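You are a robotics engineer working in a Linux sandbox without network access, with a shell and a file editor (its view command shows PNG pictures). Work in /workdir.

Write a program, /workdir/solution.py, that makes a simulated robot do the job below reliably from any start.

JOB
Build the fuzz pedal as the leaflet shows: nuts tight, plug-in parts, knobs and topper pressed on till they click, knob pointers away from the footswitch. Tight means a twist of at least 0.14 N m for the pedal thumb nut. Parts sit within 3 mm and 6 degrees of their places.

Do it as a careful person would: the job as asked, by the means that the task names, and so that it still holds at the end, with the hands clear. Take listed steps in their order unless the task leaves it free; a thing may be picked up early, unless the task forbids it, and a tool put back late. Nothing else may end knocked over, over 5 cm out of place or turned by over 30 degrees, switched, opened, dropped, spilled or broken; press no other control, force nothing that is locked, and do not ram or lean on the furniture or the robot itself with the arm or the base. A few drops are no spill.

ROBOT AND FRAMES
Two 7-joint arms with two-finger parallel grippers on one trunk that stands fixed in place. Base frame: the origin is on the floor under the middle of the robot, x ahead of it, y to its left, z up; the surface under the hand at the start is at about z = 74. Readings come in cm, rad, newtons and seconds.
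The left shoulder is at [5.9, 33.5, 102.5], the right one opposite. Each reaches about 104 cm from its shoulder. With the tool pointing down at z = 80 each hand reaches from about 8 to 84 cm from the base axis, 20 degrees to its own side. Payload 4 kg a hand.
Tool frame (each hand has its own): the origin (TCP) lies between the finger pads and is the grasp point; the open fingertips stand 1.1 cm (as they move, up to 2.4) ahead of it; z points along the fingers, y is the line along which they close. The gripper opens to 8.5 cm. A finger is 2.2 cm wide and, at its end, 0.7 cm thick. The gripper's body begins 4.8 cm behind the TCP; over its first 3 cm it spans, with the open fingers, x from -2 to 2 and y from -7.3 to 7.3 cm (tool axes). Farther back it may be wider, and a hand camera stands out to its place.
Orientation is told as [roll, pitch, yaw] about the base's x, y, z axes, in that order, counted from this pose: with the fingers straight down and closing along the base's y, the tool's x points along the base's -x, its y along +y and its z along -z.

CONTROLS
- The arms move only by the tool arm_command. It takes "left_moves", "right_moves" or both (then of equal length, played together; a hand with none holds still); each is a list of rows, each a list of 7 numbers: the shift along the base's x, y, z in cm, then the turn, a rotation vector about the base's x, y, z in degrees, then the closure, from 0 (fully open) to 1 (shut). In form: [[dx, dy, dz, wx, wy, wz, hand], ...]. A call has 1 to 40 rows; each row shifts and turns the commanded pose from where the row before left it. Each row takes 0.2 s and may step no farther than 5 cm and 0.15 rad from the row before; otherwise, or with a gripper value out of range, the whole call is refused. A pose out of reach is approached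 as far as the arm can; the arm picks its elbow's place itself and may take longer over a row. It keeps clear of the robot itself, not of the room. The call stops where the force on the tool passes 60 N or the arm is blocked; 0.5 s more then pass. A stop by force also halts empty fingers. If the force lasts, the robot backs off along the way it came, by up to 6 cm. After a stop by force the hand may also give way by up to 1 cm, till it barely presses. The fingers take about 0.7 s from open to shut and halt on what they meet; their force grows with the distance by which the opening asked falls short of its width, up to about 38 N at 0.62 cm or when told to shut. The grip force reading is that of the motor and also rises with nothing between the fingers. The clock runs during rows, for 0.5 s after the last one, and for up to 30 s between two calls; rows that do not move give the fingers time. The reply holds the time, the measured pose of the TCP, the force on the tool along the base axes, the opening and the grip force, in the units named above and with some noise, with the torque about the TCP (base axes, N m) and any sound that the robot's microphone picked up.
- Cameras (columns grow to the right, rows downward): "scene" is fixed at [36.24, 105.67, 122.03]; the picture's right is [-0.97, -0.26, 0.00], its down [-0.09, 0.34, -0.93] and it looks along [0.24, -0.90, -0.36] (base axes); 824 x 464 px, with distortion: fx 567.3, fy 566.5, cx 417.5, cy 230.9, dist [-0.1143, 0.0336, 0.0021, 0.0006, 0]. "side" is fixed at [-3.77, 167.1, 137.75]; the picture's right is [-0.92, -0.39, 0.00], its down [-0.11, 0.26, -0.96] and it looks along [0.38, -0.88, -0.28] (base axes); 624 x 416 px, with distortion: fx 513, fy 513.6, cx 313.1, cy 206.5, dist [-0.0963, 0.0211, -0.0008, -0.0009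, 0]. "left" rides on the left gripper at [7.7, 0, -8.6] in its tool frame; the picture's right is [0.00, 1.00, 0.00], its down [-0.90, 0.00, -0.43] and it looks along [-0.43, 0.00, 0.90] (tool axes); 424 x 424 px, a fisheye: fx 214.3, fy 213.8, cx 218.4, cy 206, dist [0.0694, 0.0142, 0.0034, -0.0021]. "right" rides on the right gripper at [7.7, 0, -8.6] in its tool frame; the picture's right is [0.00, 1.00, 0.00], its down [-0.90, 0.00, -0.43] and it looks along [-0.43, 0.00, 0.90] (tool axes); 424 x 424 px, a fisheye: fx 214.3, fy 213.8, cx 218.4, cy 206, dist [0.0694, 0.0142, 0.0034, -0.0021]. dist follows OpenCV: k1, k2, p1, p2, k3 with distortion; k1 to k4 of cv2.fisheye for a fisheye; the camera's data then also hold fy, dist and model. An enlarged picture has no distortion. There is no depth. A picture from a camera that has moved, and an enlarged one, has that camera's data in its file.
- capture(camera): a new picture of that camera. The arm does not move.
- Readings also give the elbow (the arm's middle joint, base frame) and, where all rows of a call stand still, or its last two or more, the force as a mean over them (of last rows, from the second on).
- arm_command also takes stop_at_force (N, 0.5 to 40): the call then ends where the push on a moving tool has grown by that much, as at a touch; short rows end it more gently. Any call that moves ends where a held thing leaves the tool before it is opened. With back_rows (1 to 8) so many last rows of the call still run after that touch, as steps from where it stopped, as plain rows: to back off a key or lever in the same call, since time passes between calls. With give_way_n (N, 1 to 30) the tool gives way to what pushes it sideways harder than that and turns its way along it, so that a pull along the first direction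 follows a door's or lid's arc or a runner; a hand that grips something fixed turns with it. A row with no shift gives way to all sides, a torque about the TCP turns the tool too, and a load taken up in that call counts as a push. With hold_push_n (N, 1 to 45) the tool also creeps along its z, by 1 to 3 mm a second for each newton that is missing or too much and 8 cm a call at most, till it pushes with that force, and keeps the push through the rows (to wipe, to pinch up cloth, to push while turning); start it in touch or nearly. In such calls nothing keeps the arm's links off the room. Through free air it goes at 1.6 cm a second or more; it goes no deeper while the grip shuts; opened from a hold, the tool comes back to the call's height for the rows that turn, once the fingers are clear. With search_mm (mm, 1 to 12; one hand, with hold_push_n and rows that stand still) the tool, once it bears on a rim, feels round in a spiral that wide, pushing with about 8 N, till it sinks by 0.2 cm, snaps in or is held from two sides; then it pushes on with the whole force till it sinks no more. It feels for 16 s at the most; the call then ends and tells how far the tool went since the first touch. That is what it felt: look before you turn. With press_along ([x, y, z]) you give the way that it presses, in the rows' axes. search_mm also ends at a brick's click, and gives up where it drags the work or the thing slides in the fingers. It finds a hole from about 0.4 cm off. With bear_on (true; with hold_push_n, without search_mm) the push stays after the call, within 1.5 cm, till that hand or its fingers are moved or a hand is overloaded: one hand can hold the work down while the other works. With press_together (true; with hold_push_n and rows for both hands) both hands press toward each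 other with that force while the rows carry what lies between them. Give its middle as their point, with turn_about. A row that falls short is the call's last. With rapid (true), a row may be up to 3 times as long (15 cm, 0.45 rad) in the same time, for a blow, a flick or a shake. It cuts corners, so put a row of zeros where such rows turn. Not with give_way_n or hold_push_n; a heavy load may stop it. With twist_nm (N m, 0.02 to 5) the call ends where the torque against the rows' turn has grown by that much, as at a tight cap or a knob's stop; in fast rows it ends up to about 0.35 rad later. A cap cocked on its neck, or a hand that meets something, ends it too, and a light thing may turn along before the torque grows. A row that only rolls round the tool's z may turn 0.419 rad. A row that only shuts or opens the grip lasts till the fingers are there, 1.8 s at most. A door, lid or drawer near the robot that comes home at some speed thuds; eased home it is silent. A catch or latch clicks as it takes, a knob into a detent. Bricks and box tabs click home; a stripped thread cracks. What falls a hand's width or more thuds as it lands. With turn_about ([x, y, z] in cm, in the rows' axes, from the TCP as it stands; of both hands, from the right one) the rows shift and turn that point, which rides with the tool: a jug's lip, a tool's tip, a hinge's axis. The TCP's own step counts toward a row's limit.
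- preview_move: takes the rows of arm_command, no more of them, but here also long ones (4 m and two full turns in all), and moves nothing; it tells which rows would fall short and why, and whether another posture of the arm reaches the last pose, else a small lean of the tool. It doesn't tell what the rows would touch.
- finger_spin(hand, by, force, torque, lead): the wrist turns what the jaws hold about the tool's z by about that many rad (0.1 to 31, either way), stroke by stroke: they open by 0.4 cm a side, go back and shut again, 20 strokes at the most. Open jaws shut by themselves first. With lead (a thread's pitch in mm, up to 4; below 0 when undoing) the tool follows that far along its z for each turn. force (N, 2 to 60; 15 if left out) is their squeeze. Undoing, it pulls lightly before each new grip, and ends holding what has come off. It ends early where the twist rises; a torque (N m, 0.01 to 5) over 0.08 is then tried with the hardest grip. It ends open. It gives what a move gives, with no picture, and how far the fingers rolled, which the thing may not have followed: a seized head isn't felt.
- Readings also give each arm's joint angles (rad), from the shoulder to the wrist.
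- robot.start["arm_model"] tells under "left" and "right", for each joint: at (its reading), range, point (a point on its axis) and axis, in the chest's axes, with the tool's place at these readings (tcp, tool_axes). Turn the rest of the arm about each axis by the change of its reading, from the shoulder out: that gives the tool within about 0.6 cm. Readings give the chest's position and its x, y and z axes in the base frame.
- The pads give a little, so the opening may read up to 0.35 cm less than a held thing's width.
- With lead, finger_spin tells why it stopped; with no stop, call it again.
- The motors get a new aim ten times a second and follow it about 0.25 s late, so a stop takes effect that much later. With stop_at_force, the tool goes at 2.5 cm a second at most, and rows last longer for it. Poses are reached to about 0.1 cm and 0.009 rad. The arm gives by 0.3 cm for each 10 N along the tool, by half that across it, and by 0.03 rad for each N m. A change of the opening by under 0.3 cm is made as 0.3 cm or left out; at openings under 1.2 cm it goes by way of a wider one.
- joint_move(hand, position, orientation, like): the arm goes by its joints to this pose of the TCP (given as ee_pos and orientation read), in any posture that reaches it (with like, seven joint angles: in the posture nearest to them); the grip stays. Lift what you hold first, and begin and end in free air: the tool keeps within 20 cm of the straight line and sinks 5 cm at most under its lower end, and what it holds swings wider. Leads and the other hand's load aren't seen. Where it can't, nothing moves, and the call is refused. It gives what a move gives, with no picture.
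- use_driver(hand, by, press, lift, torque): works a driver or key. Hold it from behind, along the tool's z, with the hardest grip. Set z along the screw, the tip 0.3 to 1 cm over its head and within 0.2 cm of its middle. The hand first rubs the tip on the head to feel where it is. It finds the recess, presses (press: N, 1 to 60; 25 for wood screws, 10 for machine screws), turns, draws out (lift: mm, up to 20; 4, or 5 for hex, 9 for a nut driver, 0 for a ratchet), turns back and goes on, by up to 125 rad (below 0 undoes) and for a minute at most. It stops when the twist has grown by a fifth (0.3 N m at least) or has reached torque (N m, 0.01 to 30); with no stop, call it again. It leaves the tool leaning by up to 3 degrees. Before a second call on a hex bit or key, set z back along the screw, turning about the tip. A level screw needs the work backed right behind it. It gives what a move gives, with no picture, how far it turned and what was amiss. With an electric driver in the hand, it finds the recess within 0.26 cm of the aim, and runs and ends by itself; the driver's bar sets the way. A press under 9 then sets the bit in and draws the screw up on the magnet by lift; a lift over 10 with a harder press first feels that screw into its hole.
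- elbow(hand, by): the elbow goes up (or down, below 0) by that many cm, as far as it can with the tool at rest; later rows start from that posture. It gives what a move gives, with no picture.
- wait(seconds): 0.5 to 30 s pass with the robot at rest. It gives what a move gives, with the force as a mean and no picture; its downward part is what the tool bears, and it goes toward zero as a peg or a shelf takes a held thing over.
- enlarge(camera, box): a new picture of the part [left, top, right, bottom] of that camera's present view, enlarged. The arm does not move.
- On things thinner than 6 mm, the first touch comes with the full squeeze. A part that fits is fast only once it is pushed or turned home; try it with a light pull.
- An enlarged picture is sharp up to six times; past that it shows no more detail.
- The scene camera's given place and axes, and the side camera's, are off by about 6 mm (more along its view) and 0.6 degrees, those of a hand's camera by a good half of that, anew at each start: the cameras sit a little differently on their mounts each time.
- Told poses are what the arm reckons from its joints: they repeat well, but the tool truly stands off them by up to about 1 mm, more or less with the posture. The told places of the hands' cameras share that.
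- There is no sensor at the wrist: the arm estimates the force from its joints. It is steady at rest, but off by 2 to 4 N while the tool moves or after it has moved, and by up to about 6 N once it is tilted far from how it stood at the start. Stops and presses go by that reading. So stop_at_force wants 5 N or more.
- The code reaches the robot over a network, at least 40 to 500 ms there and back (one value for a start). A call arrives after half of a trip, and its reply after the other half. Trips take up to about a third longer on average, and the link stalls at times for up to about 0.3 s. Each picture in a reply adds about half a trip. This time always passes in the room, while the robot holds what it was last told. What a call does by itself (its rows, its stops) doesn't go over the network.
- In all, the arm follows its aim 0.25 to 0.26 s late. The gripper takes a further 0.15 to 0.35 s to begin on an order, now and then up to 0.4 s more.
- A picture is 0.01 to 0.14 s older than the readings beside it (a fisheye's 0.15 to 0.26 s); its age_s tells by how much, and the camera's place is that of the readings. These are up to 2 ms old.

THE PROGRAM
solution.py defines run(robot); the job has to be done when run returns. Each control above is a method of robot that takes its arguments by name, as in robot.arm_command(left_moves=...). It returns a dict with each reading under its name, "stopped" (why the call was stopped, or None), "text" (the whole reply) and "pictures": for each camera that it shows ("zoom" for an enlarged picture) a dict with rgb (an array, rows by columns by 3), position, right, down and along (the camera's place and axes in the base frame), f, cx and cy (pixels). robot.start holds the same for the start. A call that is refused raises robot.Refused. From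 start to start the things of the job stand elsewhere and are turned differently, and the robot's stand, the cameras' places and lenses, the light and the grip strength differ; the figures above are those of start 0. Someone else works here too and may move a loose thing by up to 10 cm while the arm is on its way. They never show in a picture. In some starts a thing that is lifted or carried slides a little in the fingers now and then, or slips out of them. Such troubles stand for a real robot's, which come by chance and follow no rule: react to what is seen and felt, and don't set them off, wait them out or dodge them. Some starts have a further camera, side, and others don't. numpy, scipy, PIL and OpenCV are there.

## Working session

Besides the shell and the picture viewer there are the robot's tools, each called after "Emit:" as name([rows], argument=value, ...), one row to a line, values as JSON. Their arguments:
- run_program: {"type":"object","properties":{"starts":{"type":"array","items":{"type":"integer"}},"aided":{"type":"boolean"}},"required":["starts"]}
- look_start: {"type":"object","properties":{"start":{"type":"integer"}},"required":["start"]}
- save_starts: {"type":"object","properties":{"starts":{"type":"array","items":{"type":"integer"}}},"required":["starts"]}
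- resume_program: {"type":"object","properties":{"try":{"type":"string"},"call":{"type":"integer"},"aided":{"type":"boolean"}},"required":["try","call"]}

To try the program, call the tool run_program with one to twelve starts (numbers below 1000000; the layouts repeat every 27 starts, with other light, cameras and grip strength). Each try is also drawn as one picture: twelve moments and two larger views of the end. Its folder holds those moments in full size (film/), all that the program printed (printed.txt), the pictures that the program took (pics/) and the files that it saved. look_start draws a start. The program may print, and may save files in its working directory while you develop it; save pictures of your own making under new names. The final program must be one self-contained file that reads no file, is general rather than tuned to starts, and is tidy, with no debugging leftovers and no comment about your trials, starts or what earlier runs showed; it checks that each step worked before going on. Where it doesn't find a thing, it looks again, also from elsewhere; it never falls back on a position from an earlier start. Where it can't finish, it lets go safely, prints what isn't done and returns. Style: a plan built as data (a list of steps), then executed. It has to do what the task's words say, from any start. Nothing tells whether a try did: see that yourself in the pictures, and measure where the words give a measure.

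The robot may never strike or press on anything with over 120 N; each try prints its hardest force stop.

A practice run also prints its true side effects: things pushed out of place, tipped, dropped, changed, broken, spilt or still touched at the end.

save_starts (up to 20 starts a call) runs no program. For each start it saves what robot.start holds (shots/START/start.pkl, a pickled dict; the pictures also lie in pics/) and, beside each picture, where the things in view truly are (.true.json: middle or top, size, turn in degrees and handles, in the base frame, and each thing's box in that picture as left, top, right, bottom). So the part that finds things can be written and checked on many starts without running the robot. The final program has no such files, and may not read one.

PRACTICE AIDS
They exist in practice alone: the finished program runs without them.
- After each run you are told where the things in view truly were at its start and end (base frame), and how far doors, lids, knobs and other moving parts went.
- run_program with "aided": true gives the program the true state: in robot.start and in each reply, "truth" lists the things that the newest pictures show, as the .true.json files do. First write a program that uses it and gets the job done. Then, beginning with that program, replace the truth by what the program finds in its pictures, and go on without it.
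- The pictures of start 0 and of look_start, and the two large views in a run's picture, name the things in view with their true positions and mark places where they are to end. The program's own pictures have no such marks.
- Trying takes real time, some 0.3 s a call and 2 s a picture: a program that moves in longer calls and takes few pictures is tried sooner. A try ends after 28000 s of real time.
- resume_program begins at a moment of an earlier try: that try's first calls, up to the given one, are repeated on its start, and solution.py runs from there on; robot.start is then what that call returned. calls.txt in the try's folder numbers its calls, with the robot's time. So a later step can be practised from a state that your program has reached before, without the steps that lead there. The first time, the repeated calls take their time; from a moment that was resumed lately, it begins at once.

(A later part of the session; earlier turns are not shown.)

```bash
cd /workdir && ls && wc -l src/*.py
```

```text
anch.pkl
build.py
cal
chk.py
d1.py
d2.py
dv.py
e1.py
e2.py
e3.py
e4.py
e5.py
e6.py
ed1.py
ed2.py
explib.py
fi.py
fin.py
full.py
fv.py
g.py
inhand.pkl
inhand_fits.pkl
insp.pkl
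kin.py
lg.py
lib.py
m1.py
m2.py
m3.py
m4.py
m5.py
mem.txt
mk.py
mkres.py
mounts.pkl
mx.py
o1.txt
o2.txt
off.py
pics
pr.py
r1.py
r2.py
rec.py
rect.py
ref.pkl
runs
shots
solution.py
src
src_024
src_025
src_027
src_028
src_029
start0
sv.py
t1.py
t10.py
t11.py
t12.py
t13.py
t14.py
t15.py
t16.py
t17.py
t18.py
t19.py
t2.py
t20.py
t21.py
t22.py
t23.py
t24.py
t25.py
t26.py
t27.py
t28.py
t29.py
t3.py
t30.py
t31.py
t32.py
t33.py
t34.py
t35.py
t36.py
t37.py
t38.py
t39.py
t4.py
t40.py
t41.py
t42.py
t43.py
t44.py
t45.py
t46.py
t47.py
t48.py
t49.py
t5.py
t50.py
t51.py
t52.py
t53.py
t54.py
t55.py
t56.py
t57.py
t58.py
t59.py
t6.py
t60.py
t7.py
t8.py
t9.py
tile.py
tl.py
truth.py
    97 src/p00_head.py
   145 src/p10_shapes.py
   172 src/p15_models.py
   169 src/p20_fit.py
   117 src/p22_recognise.py
   125 src/p24_survey.py
   280 src/p30_hands.py
   297 src/p40_bench.py
   281 src/p50_grasps.py
   194 src/p60_handler.py
   542 src/p70_builder.py
  2419 total
```

```bash
cd /workdir && cat src/p70_builder.py
```

```text
# ---------------------------------------------------------------------------- building the pedal

NUT_PITCH_MM, NUT_TORQUE = 0.8, 0.2
EASY_STRETCH = 71.3
ATTEMPTS, SEARCHES = 8, 2
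PUSHES, YIELD, GIVE = (6, 9, 12, 16, 20, 24, 28, 33, 39, 45), 0.019, 0.02
LEAN_PLAY, POINTER_PLAY = 3.5 * DEG, 2.5 * DEG
OUTLINE = lattice(1, 0, 1) * [8.5, 6.75, 0]

# What shows the pedal's pose, by the last big part put on, and the tips that stand through the face plate.
SIGHTS = {kind: Shape(marks=kind.shape.drawn + posts, bulk=kind.shape.solid + posts, step=0.12)
          for kind, posts in ((BASE, []), (BOARD, BASE.shape.drawn[1:]), (FACE, []))}
TIPS = {kind: Shape([Cone(radius, FACE_TOP + 0.3, top - bevel, rims=(False, True))], [Ring(radius - bevel, top)], step=0.03)
        for kinds, radius, top, bevel in (([NUT], 0.215, POST_TOP, 0.085), (KNOBS, 0.3, 5.61, 0.1), ([TOPPER], 0.5, 5.88, 0.12))
        for kind in kinds}

# A transistor's can mirrors what is around it, so its lean is told from how its lid stands over its socket.
LID, SOCKET, LID_LEVER = Shape(marks=[Ring(0.45, 0.54)], step=0.04), Shape([Cone(0.6, -1.2, -0.6)], step=0.04), 1.4


@dataclass
class Step:
    """One line of the plan. seat is the part's place in the pedal, lead_in how far above it the two first meet."""
    action: str
    kind: Kind = None
    seat: tuple = (0, 0, 0)
    lead_in: float = 0.0

    def __str__(self):
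        return self.action.replace("_", " ") + (f" the {self.kind.name}" if self.kind else "")


class Builder(Handler):
    """Carries out the steps of a plan."""

    def __init__(self, rig):
        super().__init__(rig)
        self.pedal_home, self.wanted, self.vain_searches = None, [], 0

    def seat_of(self, step):
        return self.bench.pedal @ pose(step.seat)

    # Getting a part to its seat.

    def standing(self, step, height):
        """The loose part that a trouble has left in the step's seat, at most so high over it, if there is one."""
        kind, seat = step.kind, self.seat_of(step)
        for thing in (thing for thing in self.bench.loose if thing.kind is kind):
            off = inv(seat) @ nearest_alike(kind, thing.pose, seat, pointer=True)
            upright = angle(off[:3, 2], Z) < (2 if kind in PLATES else 12) * DEG
            aligned = abs(rotvec(off)[2]) < (40 * thing.aligned if kind in KNOBS else 8) * DEG
            if upright and aligned and np.hypot(*off[:2, 3]) < 0.4 and off[2, 3] < height:
                return thing
        return None

    def choose(self, step, seats, leaning, begun):
        """Of the parts of a kind the handiest one, its next move and whether that ends at the seat."""
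        things = [thing for thing in self.bench.loose if thing.kind is step.kind]
        for thing in sorted(things, key=lambda thing: (thing is not begun, not thing.sure, gap(thing.pose, self.bench.pedal))):
            covers = thing.kind in PLATES and np.linalg.norm(flat(thing.place - self.bench.pedal[:3, 3])) < 11
            move, final = Planner(self.bench, thing).route([self.bench.ready[thing.kind]] if covers else seats, leaning)
            if move:
                return thing, move, final and not covers
        self.bench.loose, self.last_seen = [thing for thing in self.bench.loose if thing not in things], None
        raise Trouble(f"there is no way to take hold of the {step.kind.name}" if things else f"no {step.kind.name} is to be seen")

    def fetch(self, step, leaning=in_good_view, spare=0.0):
        """Gets a part into a hand in such a way that it can go to its seat."""
        thing = None
        for _ in range(5):
            seats = seat_poses(step.kind, shifted(self.seat_of(step), spare * Z))
            thing, move, final = self.choose(step, seats, leaning, thing)
            if final and step.kind in PLATES:
                self.hover(shifted(move.target, (step.lead_in - 2) * Z), move)
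                self.sight_pedal(move.hand)
            self.pick_up(thing, move)
            if final:
                return move
            thing = self.set_down(move.hand, move.target)
        raise Trouble(f"the {step.kind.name} does not come to lie the right way")

    def sight_pedal(self, hand, place=None):
        """Measures the pedal's pose afresh from where the hand is, with a closer look at a place in it."""
        bench = self.bench
        host = [kind for kind, _ in bench.built if kind in SIGHTS][-1]
        views = [bench.picture(hand, at(bench.pedal, host.shape.skin), 0.8, [host, BASE])]
        if place is not None:
            views.append(bench.picture(hand, at(bench.pedal, place), 2.2, [host, BASE]))
        result = refit(views, SIGHTS[host], bench.pedal, (0.2, 0.4, 0.7), (0.5, 0.5, 0.1, 0.004, 0.004, 0.1))
        if result.score < 0.4:
            bench.astray = True
            raise Trouble("the pedal is no longer where it was")
        anchor = at(result.pose, POST_TOP * Z if place is None else place)
        bench.pedal = turned(result.pose, turn_between(result.pose[:3, 2], Z), anchor)
        return views[-1]

    def sight_seat(self, hand, step, over):
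        """The seat's pose, as seen with the part held just beside it."""
        back = -unit(flat(over[:3, 0]))
        mouth = np.add(step.seat, (step.lead_in + step.kind.shape.skin[:, 2].min()) * Z)
        hand.travel(shifted(over, 2.2 * back))
        views = [self.sight_pedal(hand, mouth)]
        if step.kind in TIPS:
            aside = max((back * 7, np.cross(Z, back) * 5, np.cross(back, Z) * 5), key=lambda way: -hand.strain(shifted(over, way)))
            hand.slide(shifted(over, aside), rest=3)
            views.append(self.bench.picture(hand, at(self.bench.pedal, mouth), 1.5, [FACE, BASE, BOARD]))
            views[0].screens = [screen for screen in views[0].screens if screen[0] is not BOARD.shape]
            foot = self.bench.pedal @ pose([*step.seat[:2], 0])
            result = refit(views, TIPS[step.kind], foot, (0.08, 0.15, 0.25), (0.15, 0.15, 0.2, 1e-4, 1e-4, 1e-4))
            if result.score > 0.4:
                return shifted(self.seat_of(step), flat(result.pose[:3, 3] - foot[:3, 3]))
        return self.seat_of(step)

    def line_up(self, step, move):
        """Brings the held part just over its seat; gives the tool's pose with the part seated."""
        hand, load = move.hand, move.hand.load
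        planned = nearest_alike(step.kind, self.seat_of(step), move.target, pointer=True)
        top = max(at(thing.pose, thing.kind.shape.skin)[:, 2].max() for thing in self.bench.in_pedal)
        rise = top + 1.0 - at(planned, step.kind.hull)[:, 2].min()
        over = shifted(planned @ inv(load.held), rise * Z)
        if hand.burdened:
            hand.travel(over)
        seat = self.seat_of(step) if hand.burdened else self.sight_seat(hand, step, over)
        view = self.look_at_load(hand)
        if step.kind in KNOBS:
            load.held = load.held @ pose(axes=rot((pointer_of([view], load.held) or 0) * Z))
        tool = nearest_alike(step.kind, seat, hand.pose @ load.held, pointer=True) @ inv(load.held)
        if not hand.within_easy_turn(tool):
            raise Trouble(f"the {step.kind.name} has turned in the fingers")
        hand.slide(shifted(tool, rise * Z))
        if rise > step.lead_in + 2 and self.descend(hand, shifted(tool, (step.lead_in + 1.2) * Z), 8) > 0.4:
            raise Trouble(f"the {step.kind.name} met something on its way to its seat")
        self.steady(hand, shifted(tool, (step.lead_in + 0.4) * Z))
        return tool

    def wiggle(self, hand, radius, push=TOUCH):
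        """Presses down while moving about a little, so that a part finds its way."""
        start, middle = hand.aim, (hand.aim @ hand.load.held if hand.load else hand.aim)[:3, 3]
        poses = []
        for k in range(1, 17):
            swing = min(1, k / 3, (16 - k) / 3)
            T = turned(start, swing * 0.4 * DEG * np.sin(0.53 * k) * Z, middle)
            poses.append(shifted(T, swing * radius * np.array([np.sin(1.31 * k), np.sin(0.83 * k), 0])))
        hand.follow(poses, hold_push_n=push, press_along=DOWNWARD)

    def work_in(self, hand, tool, enough, radii=(0.1, 0.15, 0.15, 0.2, 0.25, 0.2)):
        """Lowers the held part; tells whether the tool got within enough of the given pose."""
        for radius in radii:
            self.sink(hand, tool)
            if hand.pose[2, 3] - tool[2, 3] > enough:
                self.wiggle(hand, radius)
            if not holds(hand):
                raise Trouble(f"the {hand.load.kind.name} has left the fingers")
            if hand.pose[2, 3] - tool[2, 3] <= enough:
                return True
        return False

    def look_at_seat(self, hand, step, within):
        """Notes where a part that has just been let go stands; it has to be within so much of its seat."""
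        shape, seat, big = step.kind.shape, self.seat_of(step), step.kind in PLATES
        self.last_seen = seat[:3, 3]
        hand.slide(shifted(hand.aim, 2.5 * Z), rest=3)
        view = self.bench.picture(hand, at(seat, shape.skin), 1.0, [BASE, BOARD] if big else [])
        result = refit([view], shape, seat, (0.2, 0.4, 0.7) if big else (0.15, 0.35), (0.4, 0.4, 0.1, 0.01, 0.01, 0.05))
        if result.points > 20 and (result.score < 0.3 or gap(result.pose, seat) > within):
            raise Trouble(f"the {step.kind.name} does not sit in its seat")
        thing = Thing(step.kind, pose(result.pose[:3, 3], seat[:3, :3]))
        self.bench.loose.append(thing)
        return thing

    def inspect(self, step):
        """Looks at a small part in its seat from three sides and gives its pose in the seat's frame."""
        kind, middle = step.kind, self.seat_of(step)[:3, 3]
        hand = self.bench.nearer_hand(middle)
        views = self.bench.pictures(hand, middle, kind.shape.radius + 1, [(-3, 7, 17), (-3, -7, 17), (5, 0, 17)], [kind])
        self.sight_pedal(hand)
        seat, shifts = self.seat_of(step), (0.4, 0.4, 0.3)
        if kind is TRANSISTOR:
            result = refit(views, LID, seat, (0.15, 0.3, 0.45), (*shifts, 1e-4, 1e-4, 1e-4))
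            for view in views:
                view.screens.append((Shape(bulk=[Cone(0.58, -0.6, 0.6)]), result.pose))
            socket = refit(views, SOCKET, seat, (0.15, 0.3), (*shifts, 1e-4, 1e-4, 1e-4))
            lean = turn_between(Z, flat(result.pose[:3, 3] - socket.pose[:3, 3]) + LID_LEVER * Z)
            result.pose = turned(result.pose, lean, result.pose[:3, 3])
        else:
            result = refit(views, kind.shape, seat, (0.12, 0.25, 0.4, 0.6), (*shifts, 0.3, 0.3, 1e-4 if kind.round else 0.1))
        turn = pointer_of(views, result.pose) if kind in KNOBS else 0.0
        if result.score < 0.35 or turn is None:
            raise Trouble(f"the {kind.name} is not to be made out in its seat")
        return inv(seat) @ result.pose @ pose(axes=rot(turn * Z))

    def set_right(self, step, off):
        """Takes hold of a part that sits askew by off, turns its pointer home and rocks it upright."""
        part = Thing(step.kind, self.seat_of(step))
        planner = Planner(self.bench, part, [t for t in self.bench.things if t.kind in PLATES or gap(t.pose, part.pose) > 0.9])
        picks = [(grip, axes, opening, costs + 100 * abs(np.cross(grip.jaw, off[:3, 2])[2]))
                 for grip, axes, opening, costs in planner.picks(part.pose)]
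        move = planner.transfer(sorted(picks, key=lambda pick: pick[3].min()), [part.pose])
        if move is None:
            raise Trouble(f"no hand can take the {step.kind.name} in its seat")
        hand = move.hand
        self.hover(part.pose, move)
        self.sight_pedal(hand, step.seat)
        part.pose = self.seat_of(step)
        self.take_hold(part, move)
        foot, back = part.place - Z, -part.pose[:3, :3] @ rotvec(off)
        home = turned(hand.aim, np.clip(back[2], -0.3, 0.3) * (step.kind in KNOBS) * Z, foot)
        hand.slide(home)
        hand.follow([turned(home, share * flat(back), foot) for share in (0.3, 0.6, 0.6, 0.6, 0.3, 0)], rest=2)
        self.let_go(hand)

    def note_built(self, step):
        seat = self.seat_of(step)
        self.bench.loose = [thing for thing in self.bench.loose if thing.kind is not step.kind or gap(thing.pose, seat) > 1.5]
        self.bench.built.append((step.kind, pose(step.seat)))
        self.last_seen = None

    # Push fits.

    @property
    def clicked(self):
        return self.rig.heard("snap", "click")

    def push_home(self, hand, home, trial, limit):
        """Pushes down ever harder till it clicks, then eases off; tells how far the tool stayed above home.

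        home is the tool's height with the part right in. The push stays within trial till the part is felt to
        sink, then within limit. Under a push the arm yields away from its shoulder, so it is drawn back by as much.
        """
        start, aim, heights, idle = hand.pose[:3, 3], hand.aim, [hand.pose[2, 3]], hand.reading("force") / 2
        for before, push in itertools.pairwise(PUSHES):
            sinks = heights[-1] < home + 0.3 or len(heights) > 1 and heights[-1] < heights[1] - 0.08
            if self.clicked or push > (limit if sinks else min(trial, limit)) or heights[-1] < home - 0.4:
                break
            astray = flat(start - hand.pose[:3, 3] + GIVE * (hand.reading("force") - idle))
            back = YIELD * (push - before) * unit(flat(hand.shoulder - start)) + 0.7 * astray
            hand.follow([shifted(hand.aim, back)], 4, hold_push_n=push, press_along=DOWNWARD)
            heights.append(hand.pose[2, 3])
        if len(heights) > 1:
            hand.follow([shifted(hand.aim, flat(aim[:3, 3] - hand.aim[:3, 3]))], 4, hold_push_n=TOUCH, press_along=DOWNWARD)
        return heights[-1] - home

    def plug_in(self, step):
        """Sets a part into its seat and pushes no harder than it keeps its place in the fingers; gives the hand."""
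        move = self.fetch(step)
        hand = move.hand
        tool = self.line_up(step, move)
        self.sink(hand, tool)
        for trial, radius in ((16, 0.1), (16, 0.15), (20, 0.2), (24, 0.25), (28, None)):
            short = self.push_home(hand, tool[2, 3], trial, 16 if step.kind in TIPS else 33)
            if self.clicked or short < 0.55 * step.lead_in:
                break
            if radius is None:
                raise Trouble(f"the {step.kind.name} does not find its way in")
            self.wiggle(hand, radius)
        self.let_go(hand)
        return hand

    def push_with_fingertips(self, step, thing):
        """Presses on a part that stands in its seat but has not clicked."""
        top = np.array([*thing.place[:2], self.seat_of(step)[2, 3] + step.kind.shape.skin[:, 2].max()])
        ways = []
        for hand, tilt in itertools.product(self.rig.hands, np.arange(0, 36, 5) * DEG):
            axes = tool_axes(yaw_of(top - hand.shoulder), tilt)
            tool = pose(top - axes @ [-PAD_HALF * (tilt > 0), 0, tip_of(0)], axes)
            ways.append((hand.strain(shifted(tool, HOVER * Z)) + 2 * tilt + 0.02 * gap(hand.pose, tool), hand, tool))
        _, hand, tool = min(ways, key=lambda way: way[0])
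        hand.set_opening(0, now=False)
        hand.travel(shifted(tool, HOVER * Z))
        self.bench.loose.remove(thing)
        self.steady(hand, shifted(tool, 1.2 * Z))
        self.sink(hand, shifted(tool, -0.2 * Z))
        for push in (33, PUSHES[-1]):
            self.push_home(hand, tool[2, 3], push, push)
            if not self.clicked:
                self.wiggle(hand, 0.2, 26)
                self.wiggle(hand, 0.1)
        hand.slide(shifted(hand.aim, 2.5 * Z), 0.9)
        hand.set_opening(3)
        if not self.clicked:
            self.look_at_seat(hand, step, 0.8)
            raise Trouble(f"the {step.kind.name} does not click home")

    # Nuts.

    def spin(self, hand, by, **options):
        """Spins the nut in the fingers along its thread and gives what the robot tells of it."""
        text = self.rig.call("finger_spin", hand=hand.name, by=by, lead=NUT_PITCH_MM * np.sign(by), **options)["text"]
        hand.aim = hand.pose
        return text

    def take_on_post(self, step, nut):
        """Takes hold of a nut that was left on its post and eases it; gives the hand and its pose with the nut tight."""
        nut.pose = level(nut.pose)
        planner = Planner(self.bench, nut)
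        move = planner.transfer(planner.picks(nut.pose), [nut.pose], straight_down)
        if move is None:
            raise Trouble("no hand can take the nut on its post")
        hand = move.hand
        self.hover(nut.pose, move)
        self.bench.loose.remove(nut)
        self.last_seen = nut.place
        self.confirm(hand, nut)
        self.take_hold(nut, move)
        tool = shifted(hand.aim, (self.seat_of(step)[2, 3] - nut.place[2]) * Z)
        self.spin(hand, -2)
        hand.set_opening(0)
        return hand, tool

    # The actions of the plan.

    def get_ready(self, _step):
        for hand in self.rig.hands:
            hand.calibrate()

    def take_stock(self, _step):
        self.bench.take_stock(self.wanted)

    def lay(self, step):
        """Lowers a part onto its posts or into its place and lets go."""
        if not self.standing(step, 0.3):
            spare = 0.5 if step.kind is SPACER else 0.0
            move = self.fetch(step, spare=spare)
            tool = self.line_up(step, move)
            if not self.work_in(move.hand, shifted(tool, spare * Z), min(0.4, 0.4 * step.lead_in)):
                raise Trouble(f"the {step.kind.name} does not go into its seat")
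            if not spare:
                self.work_in(move.hand, shifted(tool, -0.1 * Z), 0.2, (0.1, 0.15))
            self.let_go(move.hand)
            self.look_at_seat(move.hand, step, 1.0 if step.kind in PLATES else 0.6)
        self.note_built(step)

    def press(self, step):
        """Sets a part into its seat and presses till it clicks."""
        thing = self.standing(step, 0.4)
        hand = None if thing else self.plug_in(step)
        if not self.clicked:
            self.push_with_fingertips(step, thing or self.look_at_seat(hand, step, 0.8))
        self.note_built(step)

    def tuck_in(self, step):
        """Lowers a part into its cradle and pushes it down."""
        move = self.fetch(step)
        tool = self.line_up(step, move)
        if not self.work_in(move.hand, tool, 0.4 * step.lead_in):
            raise Trouble(f"the {step.kind.name} does not go into its cradle")
        self.push_home(move.hand, tool[2, 3], 20, 20)
        self.let_go(move.hand)
        self.last_seen = self.seat_of(step)[:3, 3]
        off = self.inspect(step)
        if angle(off[:3, 2], Z) > 5 * DEG or np.linalg.norm(off[:3, 3]) > 0.4:
            raise Trouble(f"the {step.kind.name} lies askew in its cradle")
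        self.note_built(step)

    def straighten(self, step):
        """Sees that a part that has clicked stands upright, a knob with its pointer away from the footswitch."""
        off = self.inspect(step)
        for _ in range(2):
            if angle(off[:3, 2], Z) < LEAN_PLAY and abs(rotvec(off)[2]) < (POINTER_PLAY if step.kind in KNOBS else LEAN_PLAY):
                return
            self.set_right(step, off)
            off = self.inspect(step)
        if swivel(off, np.eye(4)) > 4.5 * DEG:
            raise Trouble(f"the {step.kind.name} still sits askew")

    def screw(self, step):
        """Sets a nut on its post and spins it down till it is tight."""
        if self.stretch(self.seat_of(step)[:3, 3]) > EASY_STRETCH + 0.7:
            self.pedal_home = self.bench.pedal if self.pedal_home is None else self.pedal_home
            self.slide_pedal(self.berth(step), 0.6)
        if nut := self.standing(step, step.lead_in - 0.2):
            hand, tool = self.take_on_post(step, nut)
        else:
            move = self.fetch(step, straight_down)
            hand, tool = move.hand, self.line_up(step, move)
            if not (self.work_in(hand, tool, step.lead_in - 0.42, (0.1, 0.15, 0.2)) or self.work_in(hand, tool, step.lead_in - 0.27)):
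                raise Trouble("the nut does not go onto its post")
        hand.load, self.last_seen = None, self.seat_of(step)[:3, 3]
        for _ in range(4):
            text = self.spin(hand, 25, torque=NUT_TORQUE)
            if "stopped" in text:
                break
        short = hand.pose[2, 3] - tool[2, 3]
        self.let_go(hand)
        if "torque asked for" not in text or short > 0.45:
            raise Trouble("the nut did not come tight on the face plate")
        self.look_at_seat(hand, step, 0.6)
        self.note_built(step)

    def make_room(self, _step):
        self.clear_way(self.bench.pedal)

    def slide_back(self, _step):
        if self.pedal_home is not None:
            self.slide_pedal(self.pedal_home, 2.0)

    # Bringing the posts within reach of an upright hand.

    def stretch(self, place):
        return min(hand.forearm(place + 5.5 * Z, -Z)[1] for hand in self.rig.hands)

    def track(self, T, margin):
        """The part of the bench that the pedal passes over on its way to the pose T."""
        corners = np.concatenate([at(S, OUTLINE) for S in [self.bench.pedal] + straight(self.bench.pedal, T, 5)])
        return cv2.dilate(paint(np.zeros(EXTENT, np.uint8), corners, 1), disc(margin)) > 0

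    def berth(self, step):
        """A place on the mat where an upright hand reaches the step's post, and the other bare ones if it can."""
        bench, ranked = self.bench, []
        bare = [(*xy, step.seat[2]) for xy in POSTS if not any(k is NUT and np.allclose(T[:2, 3], xy) for k, T in bench.built)]
        for dx, dy, yaw in itertools.product(np.arange(-20, 1, 0.5), np.arange(-24, 25, 1.0), np.array([0, -12, 12, -25, 25]) * DEG):
            T = shifted(turned(bench.pedal, yaw * Z, bench.pedal[:3, 3]), [dx, dy, 0])
            if (abs(at(inv(bench.mat.pose) @ T, OUTLINE)[:, :2]) < MAT_HALF).all():
                beyond = [max(0.0, self.stretch(at(T, seat)) - EASY_STRETCH) for seat in [step.seat] + bare]
                if beyond[0] < 0.6:
                    ranked.append((np.hypot(dx, dy) + 25 * abs(yaw) + sum(min(15 * b, 12) for b in beyond), T))
        fixed = bench.heights(bench.fixtures + [t for t in bench.loose if t.kind in PLATES]) > bench.mat.place[2] + 0.2
        best = (np.inf, None)
        for cost, T in sorted(ranked, key=lambda entry: entry[0]):
            if cost < best[0] and not (self.track(T, 0.35) & fixed).any():
                best = min(best, (cost + 3 * len(self.in_the_way(T)), T), key=lambda entry: entry[0])
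        if best[1] is None:
            raise Trouble("there is no room to bring the pedal within reach")
        return best[1]

    def in_the_way(self, T):
        track = self.track(T, 0.6)
        return [thing for thing in self.bench.loose if track[cells(at(thing.pose, thing.kind.shape.skin))].any()]

    def hemmed_in(self, thing, T):
        """Whether the closed pedal, in the pose T, would leave the fingers too little room to take a small part."""
        if thing.kind in PLATES or (abs(at(inv(T), thing.place)[:2]) > np.add(PLATES[BASE][0], 7)).any():
            return False
        around = [t for t in self.bench.loose + self.bench.fixtures if t is not thing]
        picks = Planner(self.bench, thing, around + [Thing(kind, T) for kind in (BASE, BOARD, FRAME, FACE)]).picks(thing.pose)
        return not picks or picks[0][3].min() > 6

    def clear_way(self, T):
        """Moves aside the small parts that the pedal would meet on its way to the pose T, or hem in there."""
        for thing in list(self.bench.loose):
            if thing in self.bench.loose and thing.kind not in PLATES and (thing in self.in_the_way(T) or self.hemmed_in(thing, T)):
                move, _ = Planner(self.bench, thing).route([], None, self.track(T, 5))
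                if move:
                    self.pick_up(thing, move)
                    self.set_down(move.hand, move.target)

    def slide_pedal(self, T, within):
        """Clears the way and slides the pedal over the mat by its handle, to within so much of the pose T."""
        bench = self.bench
        self.clear_way(T)
        face = Thing(FACE, bench.pedal)
        planner = Planner(bench, face, [t for t in bench.things if t.kind is not FACE] + Planner.bulk_of(face))
        move = planner.transfer(planner.picks(face.pose), [T])
        if move is None:
            raise Trouble("no hand can slide the pedal by its handle")
        hand = move.hand
        self.hover(face.pose, move)
        self.sight_pedal(hand)
        face.pose = bench.pedal
        self.take_hold(face, move)
        held = inv(hand.pose) @ face.pose
        hand.drag(shifted(T, (face.pose[2, 3] - T[2, 3]) * Z) @ inv(held))
        bench.pedal = level(shifted(hand.pose @ held, (face.pose[2, 3] - (hand.pose @ held)[2, 3]) * Z))
        self.let_go(hand)
        hand.follow([], 2)
        self.sight_pedal(hand)
        if np.linalg.norm(flat(bench.pedal[:3, 3] - T[:3, 3])) > within:
            raise Trouble("the pedal did not slide all the way")

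    # Going through the plan.

    def restock(self, step, needed):
        """Looks for the pedal if it has strayed and for needed parts that are lacking, first where one was last seen."""
        bench = self.bench
        small = bench.lacking(needed)
        if small and self.last_seen is not None:
            seat = self.seat_of(step)[:3, 3]
            with suppress(OutOfReach):
                bench.examine(self.last_seen, small, height=seat[2] + 0.3 if np.linalg.norm(flat(seat - self.last_seen)) < 1 else None)
        if bench.astray or bench.lacking(needed, needed) and self.vain_searches < SEARCHES:
            bench.take_stock(self.wanted)
            self.vain_searches += bool(bench.lacking(needed, needed))

    def perform(self, step, later):
        """Does a step, beginning it again after a trouble; tells whether it is done."""
        self.wanted, self.vain_searches = [each.kind for each in (step, *later) if each.lead_in], 0
        for attempt in range(ATTEMPTS):
            try:
                self.free_hands()
                self.rig.sounds = ""
                if self.bench.pedal is not None:
                    self.restock(step, self.wanted if attempt else [step.kind] * bool(step.lead_in))
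                getattr(self, step.action)(step)
                return True
            except Trouble as trouble:
                print(f"Trying to {step}: {trouble}.")
        return False

    def withdraw(self):
        with suppress(Trouble):
            self.free_hands()
        for hand in sorted(self.rig.hands, key=lambda hand: hand.pose[2, 3]):
            with suppress(Trouble):
                hand.go_over(hand.home)


def push_fit(kind, seat, lead_in):
    return [Step("press", kind, seat, lead_in), Step("straighten", kind, seat)]


PLAN = [Step("get_ready"),
        Step("take_stock"),
        *(Step("lay", SPACER, (*xy, 0.6), POST_TOP) for xy in POSTS),
        Step("lay", BOARD, lead_in=POST_TOP - 1.2),
        *push_fit(MODULE, (*MODULE_SOCKET, 2.61), 0.5),
        *push_fit(TRANSISTOR, (*SOCKETS[0], 2.56), 0.5),
        *push_fit(TRANSISTOR, (*SOCKETS[1], 2.56), 0.5),
        Step("tuck_in", BATTERY, (*CRADLE, 2.21), 0.6),
        Step("make_room"),
        Step("lay", FRAME, lead_in=1.4),
        Step("lay", FACE, lead_in=1.9),
        *(Step("screw", NUT, (*xy, FACE_TOP + 0.6), POST_TOP - FACE_TOP) for xy in POSTS[::-1]),
        Step("slide_back"),
        *push_fit(TOPPER, (*FOOTSWITCH, 5.7), 0.8),
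        *push_fit(BLACK_KNOB, (*POTS[0], 5.5), 1.0),
        *push_fit(TEAL_KNOB, (*POTS[1], 5.5), 1.0),
        *push_fit(RED_KNOB, (*POTS[2], 5.5), 1.0)]


def run(robot):
    builder, undone = Builder(Rig(robot)), []
    for number, step in enumerate(PLAN):
        if builder.perform(step, PLAN[number + 1:]):
            continue
        if step.action != "straighten":
            undone += PLAN[number:]
            break
        undone.append(step)
    builder.withdraw()
    print("Not done: " + "; ".join(map(str, undone)) + "." if undone else "The pedal is built.")
```

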